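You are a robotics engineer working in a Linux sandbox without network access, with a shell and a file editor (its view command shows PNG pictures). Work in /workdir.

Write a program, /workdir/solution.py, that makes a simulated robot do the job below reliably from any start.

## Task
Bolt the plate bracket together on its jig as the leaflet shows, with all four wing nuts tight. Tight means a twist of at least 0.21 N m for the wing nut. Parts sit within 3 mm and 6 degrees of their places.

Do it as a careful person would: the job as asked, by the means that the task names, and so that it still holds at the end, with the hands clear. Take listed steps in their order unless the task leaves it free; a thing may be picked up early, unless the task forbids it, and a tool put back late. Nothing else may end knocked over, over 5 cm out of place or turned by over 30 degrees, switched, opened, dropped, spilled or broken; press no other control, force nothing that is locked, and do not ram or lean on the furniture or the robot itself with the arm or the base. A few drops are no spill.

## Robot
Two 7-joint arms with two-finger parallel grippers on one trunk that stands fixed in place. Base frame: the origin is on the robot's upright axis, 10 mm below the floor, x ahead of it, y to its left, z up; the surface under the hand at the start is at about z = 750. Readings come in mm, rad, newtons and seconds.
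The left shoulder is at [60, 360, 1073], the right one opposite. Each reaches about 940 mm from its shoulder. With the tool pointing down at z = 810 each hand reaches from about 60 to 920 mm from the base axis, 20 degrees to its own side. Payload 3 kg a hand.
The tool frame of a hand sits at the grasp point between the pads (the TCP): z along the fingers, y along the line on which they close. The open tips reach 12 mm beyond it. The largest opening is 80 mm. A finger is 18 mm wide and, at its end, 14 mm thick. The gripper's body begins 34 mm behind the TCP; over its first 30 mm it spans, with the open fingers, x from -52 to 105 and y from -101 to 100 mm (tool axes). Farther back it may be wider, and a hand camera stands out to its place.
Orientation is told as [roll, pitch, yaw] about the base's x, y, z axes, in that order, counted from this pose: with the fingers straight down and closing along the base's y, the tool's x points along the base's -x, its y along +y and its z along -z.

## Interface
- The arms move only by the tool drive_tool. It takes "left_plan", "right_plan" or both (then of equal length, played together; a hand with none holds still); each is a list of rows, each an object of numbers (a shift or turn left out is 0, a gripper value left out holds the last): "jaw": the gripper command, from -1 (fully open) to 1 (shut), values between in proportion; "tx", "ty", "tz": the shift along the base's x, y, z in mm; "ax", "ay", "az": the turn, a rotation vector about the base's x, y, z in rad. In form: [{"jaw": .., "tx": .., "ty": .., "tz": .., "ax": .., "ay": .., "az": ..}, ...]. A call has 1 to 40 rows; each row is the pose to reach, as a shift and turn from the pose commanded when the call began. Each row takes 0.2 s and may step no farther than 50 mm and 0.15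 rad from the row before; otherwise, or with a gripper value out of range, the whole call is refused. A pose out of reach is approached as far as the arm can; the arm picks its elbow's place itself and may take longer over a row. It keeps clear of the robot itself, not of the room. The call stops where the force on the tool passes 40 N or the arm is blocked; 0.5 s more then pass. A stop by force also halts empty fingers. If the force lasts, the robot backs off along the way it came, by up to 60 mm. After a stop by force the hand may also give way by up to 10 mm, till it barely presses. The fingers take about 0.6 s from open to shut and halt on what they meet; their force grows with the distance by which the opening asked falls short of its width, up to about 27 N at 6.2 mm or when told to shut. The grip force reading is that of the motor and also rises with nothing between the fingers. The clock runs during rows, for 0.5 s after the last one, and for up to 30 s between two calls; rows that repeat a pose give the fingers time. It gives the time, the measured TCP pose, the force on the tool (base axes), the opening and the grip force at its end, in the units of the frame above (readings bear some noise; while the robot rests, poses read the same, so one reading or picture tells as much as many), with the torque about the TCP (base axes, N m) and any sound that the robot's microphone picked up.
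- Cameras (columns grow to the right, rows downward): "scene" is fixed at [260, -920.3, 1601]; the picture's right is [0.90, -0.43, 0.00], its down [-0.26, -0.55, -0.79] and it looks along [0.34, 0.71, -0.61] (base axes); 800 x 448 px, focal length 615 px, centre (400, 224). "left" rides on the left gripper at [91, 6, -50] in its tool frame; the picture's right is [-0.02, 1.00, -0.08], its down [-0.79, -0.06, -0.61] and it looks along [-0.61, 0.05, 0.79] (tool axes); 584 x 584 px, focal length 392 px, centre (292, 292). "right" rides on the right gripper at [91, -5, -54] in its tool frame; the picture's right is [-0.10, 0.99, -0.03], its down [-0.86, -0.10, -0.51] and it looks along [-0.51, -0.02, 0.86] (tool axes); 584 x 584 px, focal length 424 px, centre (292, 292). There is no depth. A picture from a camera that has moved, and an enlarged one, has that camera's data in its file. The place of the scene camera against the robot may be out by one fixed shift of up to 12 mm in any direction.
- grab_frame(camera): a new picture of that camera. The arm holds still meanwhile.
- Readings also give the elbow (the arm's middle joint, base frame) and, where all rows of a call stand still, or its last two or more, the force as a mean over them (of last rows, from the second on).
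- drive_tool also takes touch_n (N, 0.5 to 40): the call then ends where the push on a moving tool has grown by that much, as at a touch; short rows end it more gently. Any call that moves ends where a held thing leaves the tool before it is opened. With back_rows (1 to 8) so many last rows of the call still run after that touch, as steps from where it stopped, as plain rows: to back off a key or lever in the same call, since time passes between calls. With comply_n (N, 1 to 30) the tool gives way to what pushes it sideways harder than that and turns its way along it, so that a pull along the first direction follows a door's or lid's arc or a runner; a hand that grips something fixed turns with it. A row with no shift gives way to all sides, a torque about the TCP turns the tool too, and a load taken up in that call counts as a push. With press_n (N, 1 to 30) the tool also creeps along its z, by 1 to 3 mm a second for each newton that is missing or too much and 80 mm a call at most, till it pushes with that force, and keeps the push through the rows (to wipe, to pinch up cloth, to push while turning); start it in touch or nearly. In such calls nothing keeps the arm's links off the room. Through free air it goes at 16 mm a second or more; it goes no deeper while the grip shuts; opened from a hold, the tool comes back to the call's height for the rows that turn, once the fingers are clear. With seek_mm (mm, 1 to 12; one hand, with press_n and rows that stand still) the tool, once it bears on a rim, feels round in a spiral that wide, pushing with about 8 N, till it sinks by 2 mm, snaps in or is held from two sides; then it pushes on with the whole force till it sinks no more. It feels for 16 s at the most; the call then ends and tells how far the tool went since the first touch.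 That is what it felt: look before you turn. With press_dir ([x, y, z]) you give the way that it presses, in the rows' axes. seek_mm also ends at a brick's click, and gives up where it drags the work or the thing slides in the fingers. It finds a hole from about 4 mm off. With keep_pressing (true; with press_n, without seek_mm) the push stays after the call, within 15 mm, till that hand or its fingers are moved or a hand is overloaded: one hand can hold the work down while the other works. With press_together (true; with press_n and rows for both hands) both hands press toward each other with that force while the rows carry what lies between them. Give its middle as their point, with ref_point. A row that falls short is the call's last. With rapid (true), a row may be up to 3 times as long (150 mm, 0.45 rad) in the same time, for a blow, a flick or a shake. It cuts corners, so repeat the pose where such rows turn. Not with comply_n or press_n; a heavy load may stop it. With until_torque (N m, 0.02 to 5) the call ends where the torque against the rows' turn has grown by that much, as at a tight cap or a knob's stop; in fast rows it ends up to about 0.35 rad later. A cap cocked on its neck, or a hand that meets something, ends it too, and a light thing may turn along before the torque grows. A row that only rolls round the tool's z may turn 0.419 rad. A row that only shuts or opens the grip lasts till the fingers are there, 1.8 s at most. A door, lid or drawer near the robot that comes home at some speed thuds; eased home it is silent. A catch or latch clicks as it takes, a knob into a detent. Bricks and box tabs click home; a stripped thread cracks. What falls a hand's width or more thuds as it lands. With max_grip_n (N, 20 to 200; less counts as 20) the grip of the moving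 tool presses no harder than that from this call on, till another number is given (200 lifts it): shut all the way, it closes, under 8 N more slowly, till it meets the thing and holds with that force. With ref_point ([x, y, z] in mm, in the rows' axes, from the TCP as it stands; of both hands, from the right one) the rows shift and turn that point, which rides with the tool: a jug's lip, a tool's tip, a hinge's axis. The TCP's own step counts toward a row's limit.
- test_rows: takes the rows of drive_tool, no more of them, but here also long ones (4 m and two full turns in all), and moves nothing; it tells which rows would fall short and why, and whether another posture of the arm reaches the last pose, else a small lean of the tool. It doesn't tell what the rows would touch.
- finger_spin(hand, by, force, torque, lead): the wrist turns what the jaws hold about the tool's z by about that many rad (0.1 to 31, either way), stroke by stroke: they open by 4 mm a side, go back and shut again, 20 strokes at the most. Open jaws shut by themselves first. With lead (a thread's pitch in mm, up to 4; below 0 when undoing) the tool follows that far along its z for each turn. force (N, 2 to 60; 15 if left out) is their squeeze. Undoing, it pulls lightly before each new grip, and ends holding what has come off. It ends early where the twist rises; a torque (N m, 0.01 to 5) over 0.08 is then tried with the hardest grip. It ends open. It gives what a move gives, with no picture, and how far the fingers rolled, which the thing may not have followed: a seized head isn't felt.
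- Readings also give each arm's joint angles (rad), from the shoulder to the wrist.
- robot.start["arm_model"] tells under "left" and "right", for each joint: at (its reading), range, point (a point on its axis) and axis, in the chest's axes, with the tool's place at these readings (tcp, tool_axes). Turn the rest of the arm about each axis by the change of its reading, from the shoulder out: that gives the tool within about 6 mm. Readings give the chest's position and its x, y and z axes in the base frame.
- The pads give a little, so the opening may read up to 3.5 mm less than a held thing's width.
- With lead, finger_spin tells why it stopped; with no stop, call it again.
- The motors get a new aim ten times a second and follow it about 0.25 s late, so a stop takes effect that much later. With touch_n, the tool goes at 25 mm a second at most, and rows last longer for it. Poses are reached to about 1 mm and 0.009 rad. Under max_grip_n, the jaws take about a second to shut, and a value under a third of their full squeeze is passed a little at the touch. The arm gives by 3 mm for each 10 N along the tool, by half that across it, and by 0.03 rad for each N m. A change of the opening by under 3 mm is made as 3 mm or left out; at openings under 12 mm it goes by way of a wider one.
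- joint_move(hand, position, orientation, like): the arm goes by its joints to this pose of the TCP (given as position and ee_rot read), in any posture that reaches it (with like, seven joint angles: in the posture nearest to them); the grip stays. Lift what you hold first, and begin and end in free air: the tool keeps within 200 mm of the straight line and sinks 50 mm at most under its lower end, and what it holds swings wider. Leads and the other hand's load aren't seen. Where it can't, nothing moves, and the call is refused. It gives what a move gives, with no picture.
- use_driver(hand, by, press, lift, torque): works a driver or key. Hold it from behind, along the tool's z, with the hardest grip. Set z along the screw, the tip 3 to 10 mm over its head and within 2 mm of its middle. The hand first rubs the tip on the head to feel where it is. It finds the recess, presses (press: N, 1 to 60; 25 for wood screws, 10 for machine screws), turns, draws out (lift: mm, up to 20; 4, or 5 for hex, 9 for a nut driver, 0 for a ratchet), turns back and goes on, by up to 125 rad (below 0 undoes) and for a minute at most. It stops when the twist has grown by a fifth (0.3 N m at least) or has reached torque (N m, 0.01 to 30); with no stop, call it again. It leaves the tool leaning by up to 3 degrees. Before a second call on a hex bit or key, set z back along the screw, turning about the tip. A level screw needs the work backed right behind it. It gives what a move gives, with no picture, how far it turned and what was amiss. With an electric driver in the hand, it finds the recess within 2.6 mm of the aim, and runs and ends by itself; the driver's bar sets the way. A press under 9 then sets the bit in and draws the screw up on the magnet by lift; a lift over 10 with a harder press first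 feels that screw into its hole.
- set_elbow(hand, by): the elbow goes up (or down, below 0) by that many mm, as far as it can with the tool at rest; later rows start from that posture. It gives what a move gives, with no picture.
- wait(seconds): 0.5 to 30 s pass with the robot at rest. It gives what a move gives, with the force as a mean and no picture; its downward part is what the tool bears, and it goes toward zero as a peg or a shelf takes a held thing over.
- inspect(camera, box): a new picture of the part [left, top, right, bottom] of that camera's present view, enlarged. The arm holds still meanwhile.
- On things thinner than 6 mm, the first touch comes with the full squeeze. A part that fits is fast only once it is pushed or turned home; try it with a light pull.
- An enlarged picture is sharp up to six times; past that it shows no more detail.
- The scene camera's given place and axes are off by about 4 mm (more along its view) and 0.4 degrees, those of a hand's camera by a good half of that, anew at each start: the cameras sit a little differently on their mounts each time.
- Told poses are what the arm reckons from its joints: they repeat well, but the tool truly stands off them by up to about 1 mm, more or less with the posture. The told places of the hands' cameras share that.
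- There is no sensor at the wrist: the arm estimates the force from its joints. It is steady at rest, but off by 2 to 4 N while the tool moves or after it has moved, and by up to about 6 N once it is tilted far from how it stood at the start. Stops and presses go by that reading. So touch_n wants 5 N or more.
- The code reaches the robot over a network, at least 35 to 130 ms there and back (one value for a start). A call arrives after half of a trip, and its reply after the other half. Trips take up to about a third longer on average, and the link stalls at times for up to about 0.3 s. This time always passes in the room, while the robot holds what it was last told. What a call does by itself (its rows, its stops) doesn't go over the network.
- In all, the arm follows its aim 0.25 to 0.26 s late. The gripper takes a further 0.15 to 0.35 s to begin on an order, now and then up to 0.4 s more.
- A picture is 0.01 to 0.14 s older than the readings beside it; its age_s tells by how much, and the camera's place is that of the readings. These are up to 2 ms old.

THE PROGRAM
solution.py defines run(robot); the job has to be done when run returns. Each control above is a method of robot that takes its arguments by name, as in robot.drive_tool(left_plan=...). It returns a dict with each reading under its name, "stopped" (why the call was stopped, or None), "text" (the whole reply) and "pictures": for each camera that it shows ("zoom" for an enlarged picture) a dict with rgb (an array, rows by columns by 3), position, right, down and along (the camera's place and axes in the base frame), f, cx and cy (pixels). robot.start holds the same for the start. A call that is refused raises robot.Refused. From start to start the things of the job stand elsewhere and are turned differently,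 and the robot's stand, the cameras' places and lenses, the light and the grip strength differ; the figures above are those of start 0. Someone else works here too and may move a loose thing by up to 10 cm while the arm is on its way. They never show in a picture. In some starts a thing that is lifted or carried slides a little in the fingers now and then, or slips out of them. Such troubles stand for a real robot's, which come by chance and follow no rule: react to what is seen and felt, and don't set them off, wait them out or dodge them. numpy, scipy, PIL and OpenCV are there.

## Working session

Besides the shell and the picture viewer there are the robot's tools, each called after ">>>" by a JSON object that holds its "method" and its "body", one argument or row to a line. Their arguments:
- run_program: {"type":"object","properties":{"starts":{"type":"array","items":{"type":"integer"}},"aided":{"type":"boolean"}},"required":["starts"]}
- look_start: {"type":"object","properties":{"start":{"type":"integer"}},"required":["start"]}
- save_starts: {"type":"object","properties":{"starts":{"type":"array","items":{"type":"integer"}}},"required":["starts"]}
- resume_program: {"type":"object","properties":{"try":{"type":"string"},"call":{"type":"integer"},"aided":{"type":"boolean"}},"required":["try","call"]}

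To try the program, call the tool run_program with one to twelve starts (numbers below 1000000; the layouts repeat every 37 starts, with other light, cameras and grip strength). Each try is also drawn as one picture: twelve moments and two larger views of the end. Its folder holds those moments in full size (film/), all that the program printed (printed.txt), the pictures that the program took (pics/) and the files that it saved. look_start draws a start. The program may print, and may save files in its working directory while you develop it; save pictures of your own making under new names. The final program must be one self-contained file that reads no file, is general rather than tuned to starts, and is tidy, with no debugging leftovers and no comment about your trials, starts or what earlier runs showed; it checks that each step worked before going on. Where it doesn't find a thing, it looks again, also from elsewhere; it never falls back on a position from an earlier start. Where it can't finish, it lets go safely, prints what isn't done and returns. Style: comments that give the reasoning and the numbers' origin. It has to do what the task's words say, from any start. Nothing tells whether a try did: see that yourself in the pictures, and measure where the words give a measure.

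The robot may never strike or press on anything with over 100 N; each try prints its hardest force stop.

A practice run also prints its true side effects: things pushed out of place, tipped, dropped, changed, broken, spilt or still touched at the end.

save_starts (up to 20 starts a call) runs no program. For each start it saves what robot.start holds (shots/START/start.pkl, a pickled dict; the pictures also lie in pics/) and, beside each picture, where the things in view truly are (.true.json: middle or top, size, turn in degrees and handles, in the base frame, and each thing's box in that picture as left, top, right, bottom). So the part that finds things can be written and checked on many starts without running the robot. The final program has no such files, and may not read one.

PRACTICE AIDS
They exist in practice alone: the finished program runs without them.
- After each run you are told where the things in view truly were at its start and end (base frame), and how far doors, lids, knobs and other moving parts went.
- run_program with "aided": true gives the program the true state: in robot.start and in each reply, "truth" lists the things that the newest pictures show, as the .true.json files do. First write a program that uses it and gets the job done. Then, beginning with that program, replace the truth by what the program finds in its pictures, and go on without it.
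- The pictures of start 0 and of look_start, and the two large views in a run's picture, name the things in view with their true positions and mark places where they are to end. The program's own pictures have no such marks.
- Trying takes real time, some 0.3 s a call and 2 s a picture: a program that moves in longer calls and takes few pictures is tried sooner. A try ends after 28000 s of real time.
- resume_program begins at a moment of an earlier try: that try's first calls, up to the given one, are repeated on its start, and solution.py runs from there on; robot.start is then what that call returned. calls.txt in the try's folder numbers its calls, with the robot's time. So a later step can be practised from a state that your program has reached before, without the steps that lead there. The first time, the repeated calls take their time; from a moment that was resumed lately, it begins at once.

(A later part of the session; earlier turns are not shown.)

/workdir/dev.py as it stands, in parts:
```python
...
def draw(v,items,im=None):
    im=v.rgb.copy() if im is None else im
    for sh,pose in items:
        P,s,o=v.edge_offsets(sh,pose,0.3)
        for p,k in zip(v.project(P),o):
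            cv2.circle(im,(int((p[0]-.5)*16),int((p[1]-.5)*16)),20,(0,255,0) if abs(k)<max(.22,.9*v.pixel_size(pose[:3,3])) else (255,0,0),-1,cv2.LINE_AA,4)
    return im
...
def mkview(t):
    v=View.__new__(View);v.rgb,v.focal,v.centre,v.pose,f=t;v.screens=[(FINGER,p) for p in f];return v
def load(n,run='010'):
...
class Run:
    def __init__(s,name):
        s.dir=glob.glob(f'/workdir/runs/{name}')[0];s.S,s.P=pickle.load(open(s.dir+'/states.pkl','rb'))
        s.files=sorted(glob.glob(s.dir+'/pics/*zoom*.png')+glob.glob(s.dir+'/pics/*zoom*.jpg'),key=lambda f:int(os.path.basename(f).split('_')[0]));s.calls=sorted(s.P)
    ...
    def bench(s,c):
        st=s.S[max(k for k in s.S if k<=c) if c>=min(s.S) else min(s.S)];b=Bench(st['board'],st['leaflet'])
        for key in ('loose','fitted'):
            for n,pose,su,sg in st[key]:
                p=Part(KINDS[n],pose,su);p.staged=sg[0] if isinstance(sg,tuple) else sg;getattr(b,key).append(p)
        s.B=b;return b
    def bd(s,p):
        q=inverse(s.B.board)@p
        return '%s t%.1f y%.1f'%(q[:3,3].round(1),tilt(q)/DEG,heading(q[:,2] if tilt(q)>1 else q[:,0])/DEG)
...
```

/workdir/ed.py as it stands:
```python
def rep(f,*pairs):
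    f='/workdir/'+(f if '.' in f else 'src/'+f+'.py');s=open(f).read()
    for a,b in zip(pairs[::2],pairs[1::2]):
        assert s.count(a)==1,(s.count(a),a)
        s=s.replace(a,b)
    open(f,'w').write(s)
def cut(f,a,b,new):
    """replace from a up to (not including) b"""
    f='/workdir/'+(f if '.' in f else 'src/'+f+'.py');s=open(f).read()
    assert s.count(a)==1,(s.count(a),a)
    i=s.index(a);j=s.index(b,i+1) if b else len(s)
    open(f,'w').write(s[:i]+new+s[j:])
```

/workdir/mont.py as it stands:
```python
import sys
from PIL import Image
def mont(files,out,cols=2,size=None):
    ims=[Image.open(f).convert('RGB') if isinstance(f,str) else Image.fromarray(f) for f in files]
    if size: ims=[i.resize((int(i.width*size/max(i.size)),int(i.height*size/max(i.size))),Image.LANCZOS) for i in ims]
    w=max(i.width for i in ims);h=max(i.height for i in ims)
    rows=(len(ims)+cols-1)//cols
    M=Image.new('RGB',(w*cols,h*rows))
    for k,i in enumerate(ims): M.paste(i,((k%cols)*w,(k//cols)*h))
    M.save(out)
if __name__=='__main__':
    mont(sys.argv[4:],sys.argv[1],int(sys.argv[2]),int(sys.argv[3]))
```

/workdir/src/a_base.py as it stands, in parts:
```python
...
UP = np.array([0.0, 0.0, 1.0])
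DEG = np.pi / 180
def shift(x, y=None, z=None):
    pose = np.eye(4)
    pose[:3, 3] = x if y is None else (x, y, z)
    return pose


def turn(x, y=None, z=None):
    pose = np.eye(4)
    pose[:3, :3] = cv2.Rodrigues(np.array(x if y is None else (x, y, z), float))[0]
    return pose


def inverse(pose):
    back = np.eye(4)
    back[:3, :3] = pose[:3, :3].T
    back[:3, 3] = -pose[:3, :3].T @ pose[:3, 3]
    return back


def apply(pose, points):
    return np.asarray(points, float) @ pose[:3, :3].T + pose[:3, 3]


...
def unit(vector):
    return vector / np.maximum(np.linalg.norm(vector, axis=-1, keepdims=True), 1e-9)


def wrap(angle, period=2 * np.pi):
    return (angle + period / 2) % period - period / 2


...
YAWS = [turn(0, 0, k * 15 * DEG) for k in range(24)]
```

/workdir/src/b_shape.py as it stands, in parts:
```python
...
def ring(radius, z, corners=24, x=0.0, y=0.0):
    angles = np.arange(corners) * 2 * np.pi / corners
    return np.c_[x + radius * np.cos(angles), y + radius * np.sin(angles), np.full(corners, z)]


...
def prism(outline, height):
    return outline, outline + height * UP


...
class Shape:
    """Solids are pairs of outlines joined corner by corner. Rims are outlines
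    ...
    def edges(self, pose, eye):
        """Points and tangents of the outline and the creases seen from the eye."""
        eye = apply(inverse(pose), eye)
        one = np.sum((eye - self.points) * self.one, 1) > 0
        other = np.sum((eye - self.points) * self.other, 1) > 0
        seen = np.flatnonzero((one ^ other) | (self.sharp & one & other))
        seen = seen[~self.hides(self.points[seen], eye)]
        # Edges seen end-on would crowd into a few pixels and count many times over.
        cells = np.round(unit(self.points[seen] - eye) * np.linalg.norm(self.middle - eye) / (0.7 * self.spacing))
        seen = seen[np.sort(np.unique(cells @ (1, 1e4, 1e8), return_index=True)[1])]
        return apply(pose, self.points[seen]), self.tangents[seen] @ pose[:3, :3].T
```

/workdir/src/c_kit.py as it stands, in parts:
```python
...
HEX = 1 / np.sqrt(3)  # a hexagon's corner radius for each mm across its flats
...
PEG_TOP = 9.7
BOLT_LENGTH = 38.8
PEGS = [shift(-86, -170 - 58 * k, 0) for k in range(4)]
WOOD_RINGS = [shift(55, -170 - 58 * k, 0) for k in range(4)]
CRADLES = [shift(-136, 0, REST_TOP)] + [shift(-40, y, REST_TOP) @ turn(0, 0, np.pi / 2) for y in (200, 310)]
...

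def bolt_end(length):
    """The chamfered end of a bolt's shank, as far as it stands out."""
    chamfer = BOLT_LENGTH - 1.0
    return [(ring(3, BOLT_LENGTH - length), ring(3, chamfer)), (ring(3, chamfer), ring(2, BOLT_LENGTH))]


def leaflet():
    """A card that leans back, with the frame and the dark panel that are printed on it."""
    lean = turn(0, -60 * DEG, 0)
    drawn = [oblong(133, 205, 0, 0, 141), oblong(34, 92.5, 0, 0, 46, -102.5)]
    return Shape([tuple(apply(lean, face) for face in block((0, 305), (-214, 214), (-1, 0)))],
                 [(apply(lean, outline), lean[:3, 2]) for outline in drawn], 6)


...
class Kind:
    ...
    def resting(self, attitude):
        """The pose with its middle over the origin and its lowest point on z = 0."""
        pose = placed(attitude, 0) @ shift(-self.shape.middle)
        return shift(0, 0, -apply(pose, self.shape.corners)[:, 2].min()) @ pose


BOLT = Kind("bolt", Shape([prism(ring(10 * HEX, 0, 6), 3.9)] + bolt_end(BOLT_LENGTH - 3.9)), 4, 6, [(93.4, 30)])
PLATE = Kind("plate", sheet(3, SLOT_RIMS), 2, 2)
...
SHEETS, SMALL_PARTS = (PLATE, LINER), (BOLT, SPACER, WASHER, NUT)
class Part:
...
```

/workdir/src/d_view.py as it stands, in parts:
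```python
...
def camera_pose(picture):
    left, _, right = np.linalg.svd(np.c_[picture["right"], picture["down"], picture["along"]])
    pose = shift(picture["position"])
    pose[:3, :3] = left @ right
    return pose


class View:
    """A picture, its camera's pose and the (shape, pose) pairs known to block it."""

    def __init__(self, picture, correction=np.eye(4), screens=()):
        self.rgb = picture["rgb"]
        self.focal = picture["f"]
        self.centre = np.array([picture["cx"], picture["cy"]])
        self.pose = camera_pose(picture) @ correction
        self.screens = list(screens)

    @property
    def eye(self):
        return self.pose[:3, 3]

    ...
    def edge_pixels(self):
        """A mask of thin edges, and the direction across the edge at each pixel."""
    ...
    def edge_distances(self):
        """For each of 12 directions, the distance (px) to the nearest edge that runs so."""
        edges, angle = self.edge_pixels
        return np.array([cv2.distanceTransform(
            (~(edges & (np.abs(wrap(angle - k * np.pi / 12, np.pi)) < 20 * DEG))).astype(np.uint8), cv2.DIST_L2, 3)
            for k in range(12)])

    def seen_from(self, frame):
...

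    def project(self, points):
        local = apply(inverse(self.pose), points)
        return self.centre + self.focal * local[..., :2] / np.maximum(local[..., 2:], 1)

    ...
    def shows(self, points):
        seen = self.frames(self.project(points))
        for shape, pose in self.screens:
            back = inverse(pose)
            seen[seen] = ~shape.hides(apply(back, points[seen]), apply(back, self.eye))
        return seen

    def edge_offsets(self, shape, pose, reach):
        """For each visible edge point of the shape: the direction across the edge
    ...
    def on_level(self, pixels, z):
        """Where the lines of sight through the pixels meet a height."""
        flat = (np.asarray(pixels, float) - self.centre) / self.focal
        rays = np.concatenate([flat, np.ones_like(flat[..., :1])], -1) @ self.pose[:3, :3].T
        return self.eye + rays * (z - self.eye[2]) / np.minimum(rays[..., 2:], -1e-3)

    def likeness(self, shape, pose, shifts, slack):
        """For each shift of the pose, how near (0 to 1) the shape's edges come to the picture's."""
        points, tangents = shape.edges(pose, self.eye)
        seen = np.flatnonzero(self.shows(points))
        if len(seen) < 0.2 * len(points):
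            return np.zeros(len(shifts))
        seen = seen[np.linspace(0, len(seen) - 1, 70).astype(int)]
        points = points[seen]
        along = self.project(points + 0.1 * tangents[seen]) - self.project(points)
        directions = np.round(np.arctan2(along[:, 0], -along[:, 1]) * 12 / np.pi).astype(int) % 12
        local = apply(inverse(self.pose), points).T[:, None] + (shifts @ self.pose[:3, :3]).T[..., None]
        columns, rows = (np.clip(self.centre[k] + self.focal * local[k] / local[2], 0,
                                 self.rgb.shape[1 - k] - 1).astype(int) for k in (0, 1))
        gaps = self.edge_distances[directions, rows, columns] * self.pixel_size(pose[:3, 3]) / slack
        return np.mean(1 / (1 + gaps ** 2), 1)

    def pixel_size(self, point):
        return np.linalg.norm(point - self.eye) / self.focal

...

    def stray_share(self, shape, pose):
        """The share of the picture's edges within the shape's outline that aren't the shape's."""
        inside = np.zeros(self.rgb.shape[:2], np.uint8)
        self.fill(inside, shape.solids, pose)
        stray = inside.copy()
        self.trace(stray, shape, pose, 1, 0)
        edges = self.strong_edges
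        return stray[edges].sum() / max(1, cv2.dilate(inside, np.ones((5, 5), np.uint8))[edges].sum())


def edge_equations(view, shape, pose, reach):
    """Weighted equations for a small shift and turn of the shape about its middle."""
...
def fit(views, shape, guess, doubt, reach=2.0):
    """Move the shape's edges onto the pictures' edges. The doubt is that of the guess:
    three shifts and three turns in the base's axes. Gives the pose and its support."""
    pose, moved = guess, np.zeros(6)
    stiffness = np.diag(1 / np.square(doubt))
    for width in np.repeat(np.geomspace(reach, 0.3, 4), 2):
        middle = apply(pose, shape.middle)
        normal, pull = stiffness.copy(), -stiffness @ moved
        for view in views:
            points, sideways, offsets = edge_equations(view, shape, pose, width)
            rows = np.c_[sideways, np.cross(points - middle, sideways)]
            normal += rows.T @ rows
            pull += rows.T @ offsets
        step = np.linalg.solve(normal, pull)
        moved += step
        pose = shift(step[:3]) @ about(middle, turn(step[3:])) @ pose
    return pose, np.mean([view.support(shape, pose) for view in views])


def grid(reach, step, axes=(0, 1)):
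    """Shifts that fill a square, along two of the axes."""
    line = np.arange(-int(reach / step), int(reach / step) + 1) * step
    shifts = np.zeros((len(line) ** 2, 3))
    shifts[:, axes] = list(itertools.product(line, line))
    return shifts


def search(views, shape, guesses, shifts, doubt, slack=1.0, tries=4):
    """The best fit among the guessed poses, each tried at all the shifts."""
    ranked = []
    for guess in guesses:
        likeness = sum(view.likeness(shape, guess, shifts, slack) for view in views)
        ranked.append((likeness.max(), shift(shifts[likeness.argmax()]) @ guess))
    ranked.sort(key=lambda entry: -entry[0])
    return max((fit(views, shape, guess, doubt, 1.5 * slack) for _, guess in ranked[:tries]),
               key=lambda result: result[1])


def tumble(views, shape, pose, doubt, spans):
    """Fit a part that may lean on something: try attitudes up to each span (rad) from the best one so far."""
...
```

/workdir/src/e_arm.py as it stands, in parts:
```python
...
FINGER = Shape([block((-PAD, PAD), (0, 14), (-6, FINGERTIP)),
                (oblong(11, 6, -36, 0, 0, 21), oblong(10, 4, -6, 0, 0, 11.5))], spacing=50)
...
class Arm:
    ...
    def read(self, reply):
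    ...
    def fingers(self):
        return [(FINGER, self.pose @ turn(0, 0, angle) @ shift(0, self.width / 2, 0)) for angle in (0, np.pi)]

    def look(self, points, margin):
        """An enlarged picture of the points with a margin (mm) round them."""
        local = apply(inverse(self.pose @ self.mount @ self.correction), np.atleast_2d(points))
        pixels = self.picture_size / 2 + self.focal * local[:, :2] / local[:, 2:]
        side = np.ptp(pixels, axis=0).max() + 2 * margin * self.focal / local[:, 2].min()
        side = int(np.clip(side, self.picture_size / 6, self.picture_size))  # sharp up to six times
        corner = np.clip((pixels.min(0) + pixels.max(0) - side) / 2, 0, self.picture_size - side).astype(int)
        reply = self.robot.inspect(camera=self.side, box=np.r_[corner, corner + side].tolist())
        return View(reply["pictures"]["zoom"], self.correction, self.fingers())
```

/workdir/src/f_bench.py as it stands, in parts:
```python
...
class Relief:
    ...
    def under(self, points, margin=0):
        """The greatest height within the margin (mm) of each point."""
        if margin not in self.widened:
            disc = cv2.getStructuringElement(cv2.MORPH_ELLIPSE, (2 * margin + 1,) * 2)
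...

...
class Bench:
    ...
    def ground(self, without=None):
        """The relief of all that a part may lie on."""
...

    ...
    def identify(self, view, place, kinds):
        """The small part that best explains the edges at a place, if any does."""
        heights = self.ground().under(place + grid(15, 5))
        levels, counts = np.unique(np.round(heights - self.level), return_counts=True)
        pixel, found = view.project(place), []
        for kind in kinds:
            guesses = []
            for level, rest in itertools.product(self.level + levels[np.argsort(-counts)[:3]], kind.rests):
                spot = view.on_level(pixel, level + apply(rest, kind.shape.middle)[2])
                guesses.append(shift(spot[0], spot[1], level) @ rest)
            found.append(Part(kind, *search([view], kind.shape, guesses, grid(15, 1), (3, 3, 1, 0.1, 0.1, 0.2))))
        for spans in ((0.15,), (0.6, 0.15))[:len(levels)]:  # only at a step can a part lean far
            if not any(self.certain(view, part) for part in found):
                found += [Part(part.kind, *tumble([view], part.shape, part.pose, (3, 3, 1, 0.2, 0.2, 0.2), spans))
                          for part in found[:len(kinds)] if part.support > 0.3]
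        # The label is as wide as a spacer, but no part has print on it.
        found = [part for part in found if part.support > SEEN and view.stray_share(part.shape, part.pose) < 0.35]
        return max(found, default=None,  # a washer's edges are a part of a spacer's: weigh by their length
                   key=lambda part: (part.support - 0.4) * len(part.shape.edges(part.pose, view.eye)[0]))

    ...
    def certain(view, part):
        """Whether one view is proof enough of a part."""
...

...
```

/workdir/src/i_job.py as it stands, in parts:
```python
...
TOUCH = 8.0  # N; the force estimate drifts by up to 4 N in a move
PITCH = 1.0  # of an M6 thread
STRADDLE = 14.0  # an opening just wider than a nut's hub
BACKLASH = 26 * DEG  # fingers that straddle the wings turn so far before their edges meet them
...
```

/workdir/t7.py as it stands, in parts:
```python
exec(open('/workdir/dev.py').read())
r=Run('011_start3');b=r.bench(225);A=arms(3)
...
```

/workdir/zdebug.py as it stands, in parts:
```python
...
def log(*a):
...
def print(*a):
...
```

View /workdir/tmp/a.png

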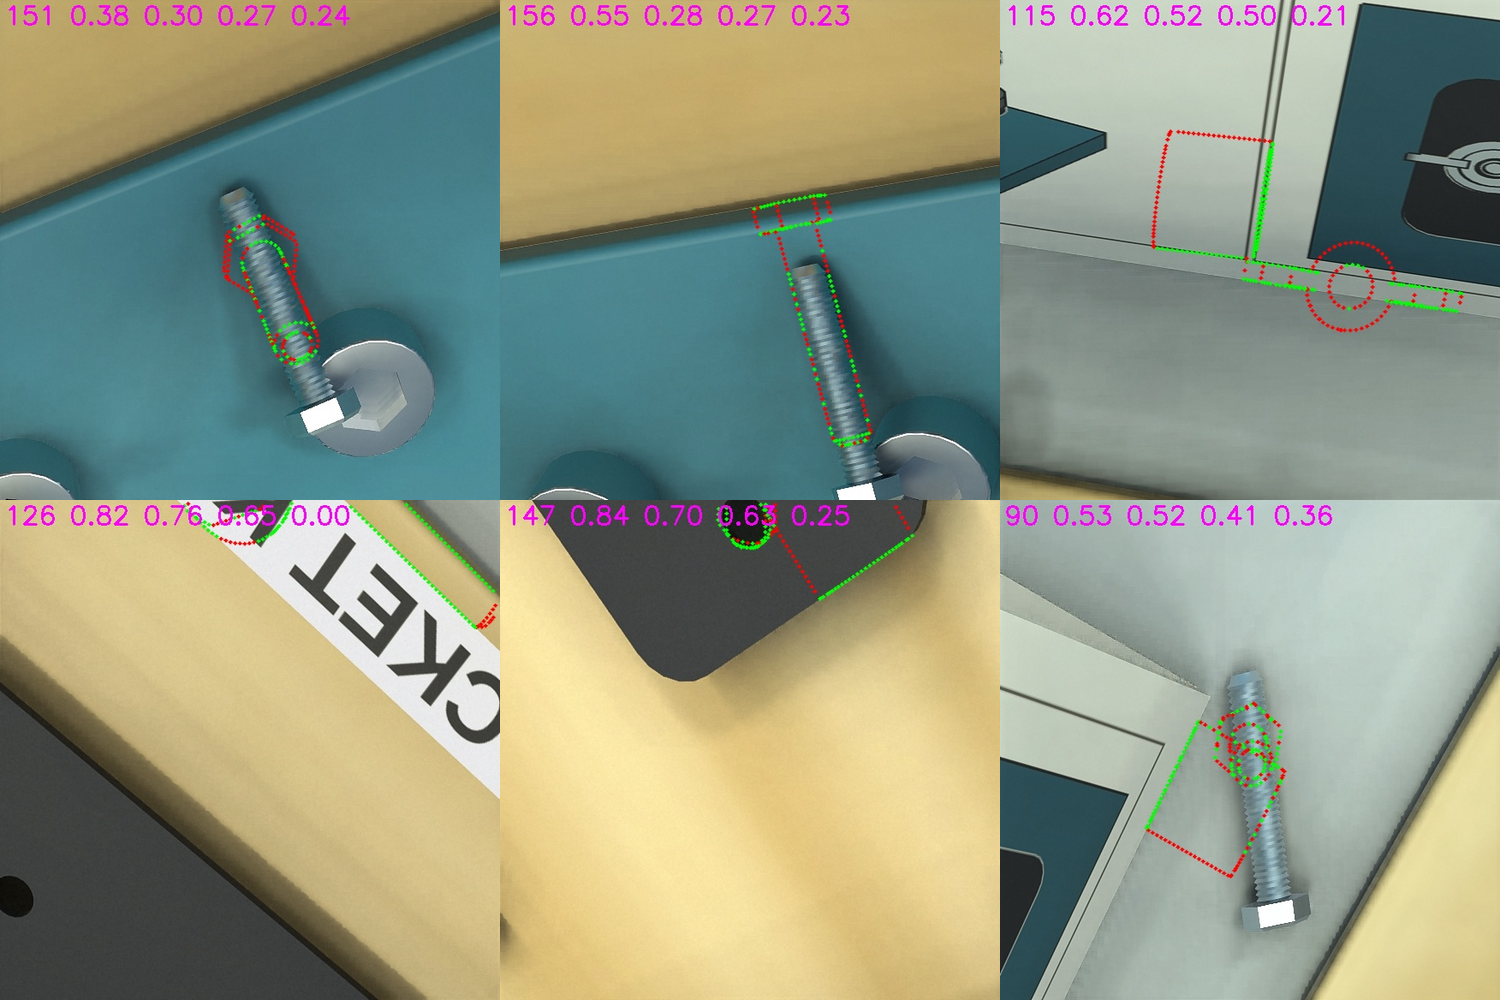

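```bash
cd /workdir && nproc && cp -r src tmp/src_025 && cat > p1.py <<'E'
from ed import *
rep('d_view','''        self.screens = list(screens)

    @property
    def eye(self):''','''        self.screens = list(screens)
        self.reductions = {}

    @property
    def eye(self):''',
'''    def project(self, points):
''','''    def suited(self, shape, pose):
        """The view to use for a shape. From the side, the thread makes a bolt's
        outline ragged; with pixels a third of its pitch wide it is smooth."""
        factor = round(0.33 / self.pixel_size(pose[:3, 3]))
        if shape is not BOLT.shape or factor < 2 or abs(pose[:3, 2] @ unit(pose[:3, 3] - self.eye)) > 0.55:
            return self
        if factor not in self.reductions:
            self.reductions[factor] = View(cv2.resize(self.rgb, None, None, 1 / factor, 1 / factor, cv2.INTER_AREA),
                                           self.focal / factor, self.centre / factor, self.pose)
        view = self.reductions[factor]
        view.pose, view.screens = self.pose, self.screens
        return view

    def project(self, points):
''',
'''    def __init__(self, picture, correction=np.eye(4), screens=()):
        self.rgb = picture["rgb"]
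        self.focal = picture["f"]
        self.centre = np.array([picture["cx"], picture["cy"]])
        self.pose = camera_pose(picture) @ correction
''','''    def __init__(self, rgb, focal, centre, pose, screens=()):
        self.rgb, self.focal, self.centre, self.pose = rgb, focal, np.array(centre), pose
''',
'''            points, sideways, offsets = edge_equations(view, shape, pose, width)''','''            points, sideways, offsets = edge_equations(view, shape, pose, width)''',
'''    pose, moved = guess, np.zeros(6)
''','''    views = [view.suited(shape, guess) for view in views]
    pose, moved = guess, np.zeros(6)
''',
'''sum(view.likeness(shape, guess, shifts, slack) for view in views)''','''sum(view.suited(shape, guess).likeness(shape, guess, shifts, slack) for view in views)''')
rep('e_arm','''        reply = self.robot.inspect(camera=self.side, box=np.r_[corner, corner + side].tolist())
        return View(reply["pictures"]["zoom"], self.correction, self.fingers())''','''        picture = self.robot.inspect(camera=self.side, box=np.r_[corner, corner + side].tolist())["pictures"]["zoom"]
        return View(picture["rgb"], picture["f"], (picture["cx"], picture["cy"]),
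                    camera_pose(picture) @ self.correction, self.fingers())''')
rep('dev.py','''    v=View.__new__(View);v.rgb,v.focal,v.centre,v.pose,f=t;v.screens=[(FINGER,p) for p in f];return v''','''    return View(*t[:4],[(FINGER,p) for p in t[4]])''')
rep('f_bench','''            found.append(Part(kind, *search([view], kind.shape, guesses, grid(15, 1), (3, 3, 1, 0.1, 0.1, 0.2))))''',
'''            shifts = grid(max(15, kind.shape.radius), 1)
            found.append(Part(kind, *search([view], kind.shape, guesses, shifts, (3, 3, 1, 0.1, 0.1, 0.2))))''')
E
python3 p1.py; cat > t9.py <<'E'
exec(open('/workdir/dev.py').read())
import re
cv2.setNumThreads(1)
def cases(name):
    for l in open(f'runs/{name}/log.txt'):
        m=re.match(r'\s*(\d+)\s+\S+\s+identify -> \[([^\]]*)\] (None|bolt|wing nut|spacer|washer)',l)
        if m: yield int(m[1]),np.array(m[2].split(),float),m[3]
def one(a):
    name,only=a;r=Run(name);out=[];ims=[]
    for c,p,k in cases(name):
        if only and c not in only: continue
        b=r.bench(c);v=r.view(c);t=time.time();q=b.identify(v,apply(b.board,p),SMALL_PARTS)
        out.append((name,c,p.round(),k,q and '%s %s %.2f %s'%(q.kind.name,r.bd(q.pose),q.support,'sure' if b.certain(v,q) else ''),round(time.time()-t,1)))
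        im=draw(v,[(q.shape,q.pose)] if q else []);cv2.putText(im,name+' %d'%c,(5,28),0,1,(255,0,255),2);cv2.imwrite(f'tmp/i_{name}_{c}.jpg',im[...,::-1])
    return out
if __name__=='__main__':
    from multiprocessing import Pool
    jobs=[(a.split(':')[0],[int(x) for x in a.split(':')[1].split(',')] if ':' in a else None) for a in sys.argv[1:]]
    n=0;T=0
    for (name,only),out in zip(jobs,Pool(4).map(one,jobs,1)):
        for o in out:
            n+=1;T+=o[5]
            if only or not str(o[4]).startswith(o[3]) or (o[4] and 'sure' not in o[4]): print(*o)
    print(n,T)
E
export OMP_NUM_THREADS=1 OPENBLAS_NUM_THREADS=1; python3 t9.py 025_start41:151,156 025_start50:72,73,90,78,80,126,147
```

```text
2
025_start41 151 [-26. -39.   8.] None None 2.0
025_start41 156 [-40. -48.   8.] None None 1.5
025_start50 72 [ 115. -298.    8.] None None 3.3
025_start50 73 [ 137. -321.    8.] None None 3.8
025_start50 78 [ -55. -160.    8.] None None 1.1
025_start50 80 [ -64. -140.    8.] None None 1.0
025_start50 90 [ 133. -310.    8.] None None 1.4
025_start50 126 [-210.  -30.    8.] bolt bolt [-223.8  -31.1    5.1] t93.7 y89.1 0.88 sure 0.6
025_start50 147 [-134.   91.    8.] bolt bolt [-149.8   60.3    5.1] t93.4 y59.1 0.81 sure 1.0
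9 15.7
```

```bash
cd /workdir && cat > t10.py <<'E'
exec(open('/workdir/t9.py').read().split("if __name__")[0])
ims=[]
for name,cs in (('025_start41',(151,156)),('025_start50',(72,73,90,78))):
    r=Run(name)
    for c,p,k in cases(name):
        if c in cs:
            b=r.bench(c);v=r.view(c);place=apply(b.board,p);pixel=v.project(place);kind=BOLT
            heights = b.ground().under(place + grid(15, 5))
            levels, counts = np.unique(np.round(heights - b.level), return_counts=True)
            guesses=[]
            for level, rest in itertools.product(b.level + levels[np.argsort(-counts)[:3]], kind.rests):
                spot = v.on_level(pixel, level + apply(rest, kind.shape.middle)[2])
                guesses.append(shift(spot[0], spot[1], level) @ rest)
            pose,s=search([v],kind.shape,guesses,grid(20,1),(3,3,1,.1,.1,.2))
            print(c,levels,r.bd(pose),s,v.stray_share(kind.shape,pose))
            pose,s=tumble([v],kind.shape,pose,(3,3,1,.2,.2,.2),(.6,.15));print('   ',r.bd(pose),s)
            w=v.suited(BOLT.shape,pose);im=w.rgb.copy();im[w.edge_pixels[0]]=(255,255,0)
            ims+=[cv2.resize(im,(584,584),interpolation=cv2.INTER_NEAREST),draw(v,[(BOLT.shape,pose)])]
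cv2.imwrite('tmp/a.png',cv2.resize(np.vstack([np.hstack(ims[i:i+4]) for i in range(0,12,4)]),None,fx=.65,fy=.65,interpolation=cv2.INTER_AREA)[...,::-1])
E
python3 t10.py
```

```text
151 [10. 22.] [-28.  -38.7   9.9] t2.1 y-12.9 0.37714285714285717 0.36581632653061225
    [-15.6 -38.3  13.3] t34.7 y7.0 0.4435483870967742
156 [ 0. 10.] [-39.9 -41.7   6. ] t96.1 y-7.4 0.5304878048780488 0.5229885057471264
    [-39.8 -41.7   6.2] t96.8 y-7.5 0.5476190476190477
72 [-9. -0.] [ 112.8 -290.    -3.1] t95.7 y-46.3 0.38596491228070173 0.527798098024872
    [ 113.3 -289.7   -0.2] t104.5 y-45.8 0.6419753086419753
73 [-9. -3. -2.] [ 112.4 -292.    -2.3] t96.9 y-44.2 0.3395061728395062 0.5297067901234568
    [ 113.3 -289.8   -0.2] t103.5 y-46.3 0.64375
78 [0.] [ -57.3 -155.7   -0. ] t0.4 y-9.4 0.9116022099447514 0.35175282234105765
    [ -57.3 -155.7    0. ] t0.4 y-10.3 0.9116022099447514
90 [-9.] [ 132.9 -309.7   -8.8] t0.8 y49.0 0.475 0.14554455445544554
    [ 132.8 -309.6   -8.9] t1.0 y50.4 0.45535714285714285
```

View /workdir/tmp/a.png

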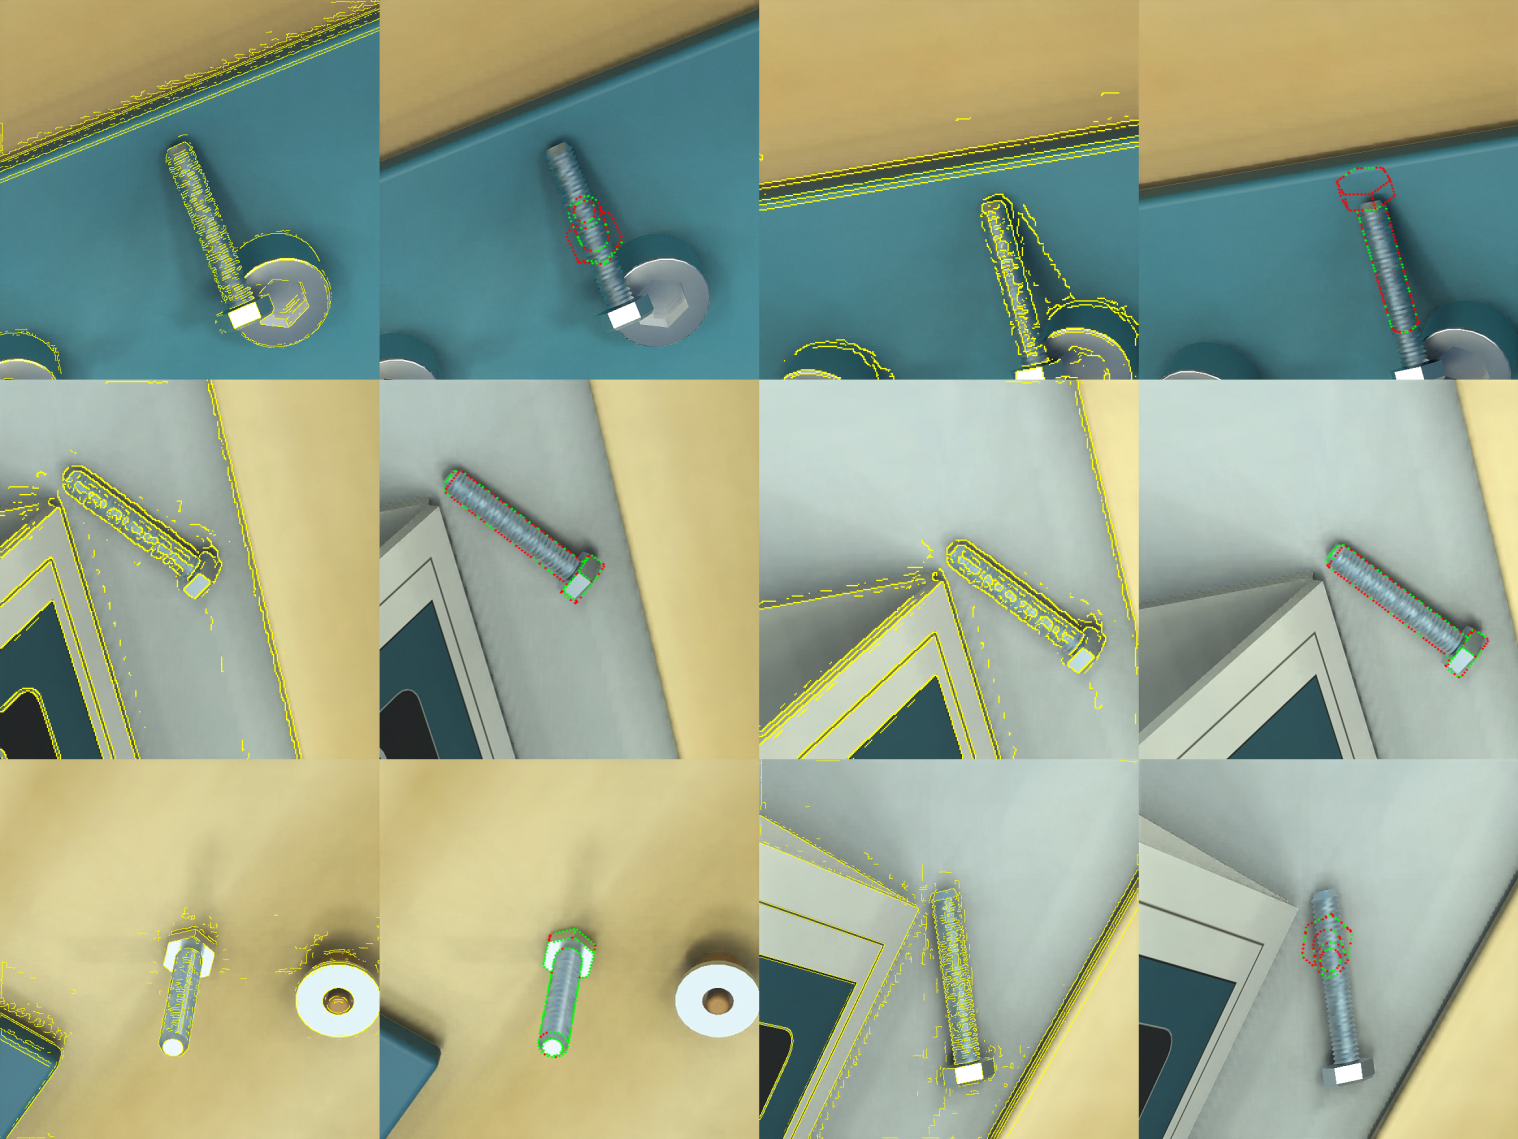

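```bash
cd /workdir && cat > p1.py <<'E'
from ed import *
cut('d_view','    def suited(self, shape, pose):','    def project(self','''    def reduced(self, point):
        """The view with pixels a third of a mm wide at a point: they blur a thread of 1 mm pitch away."""
        factor = max(1, round(0.33 / self.pixel_size(point)))
        if factor not in self.reductions:
            self.reductions[factor] = View(cv2.resize(self.rgb, None, None, 1 / factor, 1 / factor, cv2.INTER_AREA),
                                           self.focal / factor, self.centre / factor, self.pose)
        view = self.reductions[factor]
        view.pose, view.screens = self.pose, self.screens
        return view

    def suited(self, shape, pose):
        return self.reduced(pose[:3, 3]) if shape.ragged(pose, self.eye) else self

''')
rep('b_shape','''        return apply(pose, self.points[seen]), self.tangents[seen] @ pose[:3, :3].T
''','''        return apply(pose, self.points[seen]), self.tangents[seen] @ pose[:3, :3].T

    def ragged(self, pose, eye):
        return False
''')
cut('c_kit','def bolt_end(length):','def leaflet','''def bolt_end(length, radius=3.0):
    """The chamfered end of a bolt's shank, as far as it stands out."""
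    chamfer = ring(radius, BOLT_LENGTH + 2 - radius)
    return [(ring(radius, BOLT_LENGTH - length), chamfer), (chamfer, ring(2, BOLT_LENGTH))]


class BoltShape(Shape):
    """From the side a camera sees into the thread: the outline is ragged, and slimmer on average."""

    def __init__(self):
        head = [prism(ring(10 * HEX, 0, 6), 3.9)]
        super().__init__(head + bolt_end(BOLT_LENGTH - 3.9))
        self.slim = Shape(head + bolt_end(BOLT_LENGTH - 3.9, 2.7))

    def ragged(self, pose, eye):
        return abs(pose[:3, 2] @ unit(apply(pose, self.middle) - eye)) < 0.55

    def edges(self, pose, eye):
        return self.slim.edges(pose, eye) if self.ragged(pose, eye) else super().edges(pose, eye)


''')
rep('c_kit','''Shape([prism(ring(10 * HEX, 0, 6), 3.9)] + bolt_end(BOLT_LENGTH - 3.9)), 4, 6''','''BoltShape(), 4, 6''')
rep('t10.py','kind.rests):','[kind.resting(a) for a in YAWS[:4]+[turn(0,0,k*7.5*DEG)@turn(0,t*DEG,0)@turn(0,0,30*DEG) for k in range(48) for t in (70,93.4,116)]]):',
'search([v],','search([v.reduced(place)],')
E
python3 p1.py; python3 t10.py
```

```text
151 [10. 22.] [ -9.6 -37.2  41. ] t115.3 y-178.4 0.49162011173184356 0.5202193283070596
    [ -9.5 -37.3  40.9] t114.7 y-178.5 0.49714285714285716
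156 [ 0. 10.] [-46.2 -41.7   4.4] t68.6 y2.9 0.5379746835443038 0.4806368330464716
    [-46.2 -41.8   4. ] t66.9 y3.5 0.6107784431137725
72 [-9. -0.] [ 112.7 -294.1    5.4] t93.7 y-50.7 0.7247191011235955 0.41989137813985067
    [ 112.7 -294.     5.3] t93.8 y-50.7 0.7456647398843931
73 [-9. -3. -2.] [ 114.2 -288.9   -3.4] t94.0 y-50.7 0.7344632768361582 0.4357691024357691
    [ 114.2 -288.9   -3.5] t93.7 y-50.8 0.7398843930635838
78 [0.] [ -57.3 -155.8    0. ] t0.3 y-9.6 0.8397790055248618 0.3540925266903915
    [ -57.3 -155.7    0. ] t0.4 y-10.2 0.9217877094972067
90 [-9.] [ 114.3 -287.9   -2.8] t95.8 y-51.2 0.6704545454545454 0.4377201408901697
    [ 114.3 -287.8   -2.2] t97.3 y-51.2 0.6646341463414634
```

View /workdir/tmp/a.png

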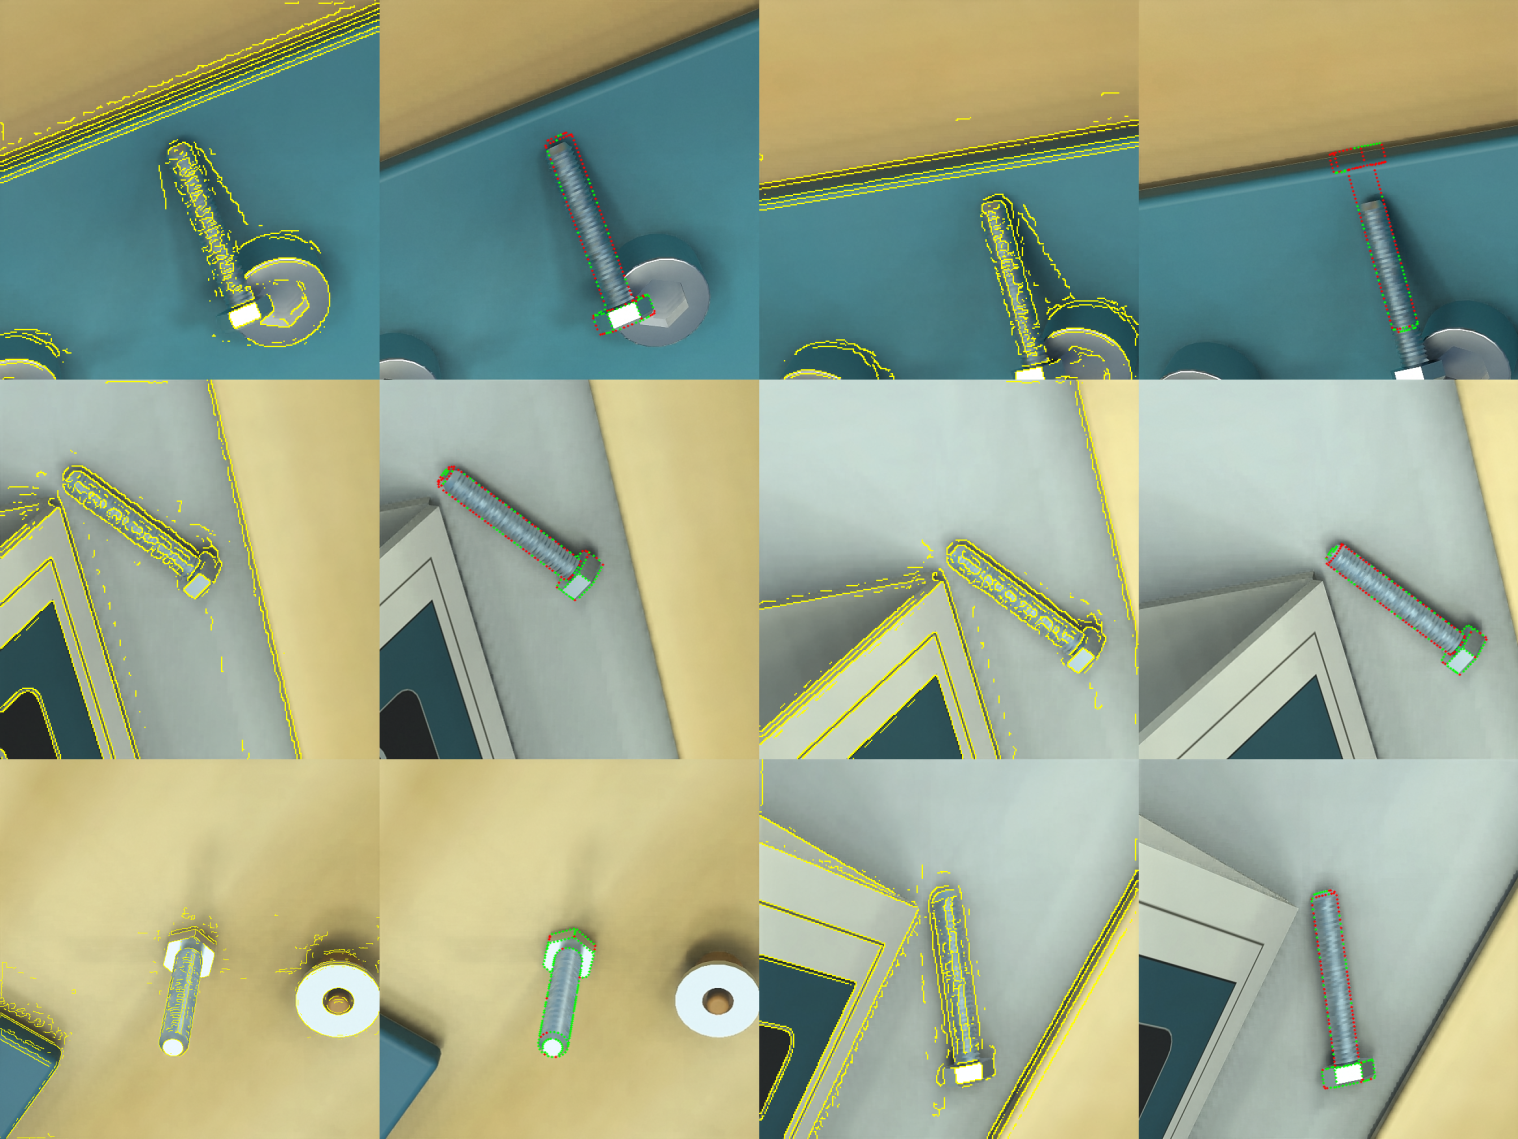

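```bash
cd /workdir && cat > p1.py <<'E'
from ed import *
cut('d_view','    def reduced(self, point):','    def project(self','''    def smoothed(self, shape, pose):
        """The view in which a shape's outline is smooth: pixels of a third of its pitch blur a thread away."""
        factor = round(PITCH / 3 / self.pixel_size(pose[:3, 3]))
        if factor < 2 or not shape.ragged(pose, self.eye):
            return self
        if factor not in self.reductions:
            self.reductions[factor] = View(cv2.resize(self.rgb, None, None, 1 / factor, 1 / factor, cv2.INTER_AREA),
                                           self.focal / factor, self.centre / factor, self.pose)
        view = self.reductions[factor]
        view.pose, view.screens = self.pose, self.screens
        return view

''')
cut('d_view','    def likeness(self','    def stray_share','''    def nearness(self, points, tangents, shifts, slack):
        """For each shift, how near (0 to 1) edge points come to edges in the picture that run their way."""
        seen = np.flatnonzero(self.shows(points))
        if len(seen) < 0.2 * len(points):
            return np.zeros(len(shifts))
        seen = seen[np.linspace(0, len(seen) - 1, 70).astype(int)]
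        points = points[seen]
        along = self.project(points + 0.1 * tangents[seen]) - self.project(points)
        directions = np.round(np.arctan2(along[:, 0], -along[:, 1]) * 12 / np.pi).astype(int) % 12
        local = (apply(inverse(self.pose), points).T[:, None].astype(np.float32)
                 + (shifts @ self.pose[:3, :3]).T[..., None].astype(np.float32))
        columns, rows = (np.clip(np.float32(self.centre[k]) + np.float32(self.focal) * local[k] / local[2], 0,
                                 self.rgb.shape[1 - k] - 1).astype(int) for k in (0, 1))
        gaps = self.edge_distances[directions, rows, columns] * np.float32(self.pixel_size(points.mean(0)) / slack)
        return np.mean(1 / (1 + gaps ** 2), 1)

    def likeness(self, shape, pose, shifts, slack):
        """For each shift of the pose, how much (0 to 1) the picture looks like the shape."""
        outline = self.smoothed(shape, pose).nearness(*shape.edges(pose, self.eye), shifts, slack)
        return self.with_thread(outline, shape, pose, shifts)

    def with_thread(self, score, shape, pose, shifts):
        """A lying bolt mirrors what it lies on and has little outline; its thread makes up for that."""
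        if shape.ragged(pose, self.eye):
            return 0.6 * score + 0.4 * self.nearness(*shape.thread(pose, self.eye), shifts, PITCH / 2)
        return score

    def pixel_size(self, point):
        return np.linalg.norm(point - self.eye) / self.focal

    def support(self, shape, pose):
        """The share of the shape's visible edges that the picture bears out."""
        view = self.smoothed(shape, pose)
        slack = max(0.22, 0.9 * view.pixel_size(pose[:3, 3]))
        offsets = view.edge_offsets(shape, pose, slack)[2]
        share = np.sum(np.abs(offsets) < slack) / max(len(offsets), 20)
        return np.max(self.with_thread(share, shape, pose, np.zeros((1, 3))))

''')
rep('d_view','''    views = [view.suited(shape, guess) for view in views]
''','','''sum(view.suited(shape, guess).likeness(shape, guess, shifts, slack) for view in views)''','''sum(view.likeness(shape, guess, shifts, slack) for view in views)''',
'edge_equations(view, shape, pose, width)','edge_equations(view.smoothed(shape, pose), shape, pose, width)',
'''        return np.array([cv2.distanceTransform(
            (~(edges & (np.abs(wrap(angle - k * np.pi / 12, np.pi)) < 20 * DEG))).astype(np.uint8), cv2.DIST_L2, 3)
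            for k in range(12)])
''','''        distances = np.array([cv2.distanceTransform(
            (~(edges & (np.abs(wrap(angle - k * np.pi / 12, np.pi)) < 20 * DEG))).astype(np.uint8), cv2.DIST_L2, 3)
            for k in range(12)])
        distances[:, [0, -1]] = distances[:, :, [0, -1]] = 999  # the border stands for all that is beyond it
        return np.minimum(distances, 999)
''')
rep('c_kit','''else super().edges(pose, eye)
''','''else super().edges(pose, eye)

    @staticmethod
    def thread(pose, eye):
        """Points all over the shank, and the way that the thread runs there."""
        across = np.tile(unit(np.cross(pose[:3, 2], pose[:3, 3] - eye)), (70, 1))
        axis = apply(pose, np.outer(np.linspace(6, BOLT_LENGTH - 2, 70), UP))
        return axis + np.resize((-1.6, 0, 1.6), (70, 1)) * across, across
''','''BOLT_LENGTH = 38.8
''','''BOLT_LENGTH = 38.8
PITCH = 1.0  # of an M6 thread
''')
rep('i_job','PITCH = 1.0  # of an M6 thread\n','')
rep('t10.py','search([v.reduced(place)],','search([v],','v.suited','v.smoothed',"print('   ',r.bd(pose),s)","print('   ',r.bd(pose),s,v.nearness(*BOLT.shape.thread(pose,v.eye),np.zeros((1,3)),.5))")
E
python3 p1.py; time python3 t10.py
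```

```text
151 [10. 22.] [ -3.9 -37.2  30.1] t117.0 y-175.8 0.6925781904264938 0.5010344827586207
    [ -4.1 -37.2  30.5] t117.3 y-176.0 0.6822636953825076 [0.836]
156 [ 0. 10.] [-43.8 -37.9  15.4] t72.2 y1.3 0.599848226959055 0.5358154593282072
    [-46.3 -37.4  16. ] t73.5 y0.9 0.6634248206414373 [0.746]
72 [-9. -0.] [ 112.7 -294.1    5.4] t93.7 y-50.7 0.7400302493170405 0.41989137813985067
    [ 112.7 -294.     5.3] t93.8 y-50.7 0.7536273922189811 [0.766]
73 [-9. -3. -2.] [ 113.1 -292.8    3.1] t94.7 y-50.3 0.7438274868650931 0.42800397219463754
    [ 113.  -293.     3.5] t94.8 y-50.4 0.7281171626963858 [0.769]
78 [0.] [ -57.3 -155.7   -0. ] t0.4 y-9.4 0.9116022099447514 0.35175282234105765
    [ -57.3 -155.7    0. ] t0.4 y-10.3 0.9116022099447514 [0.509]
90 [-9.] [ 132.9 -309.7   -8.8] t0.8 y49.0 0.475 0.14554455445544554
    [ 132.8 -309.6   -8.9] t1.0 y50.4 0.45535714285714285 [0.633]
real	0m11.880s
user	0m12.691s
sys	0m0.124s
```

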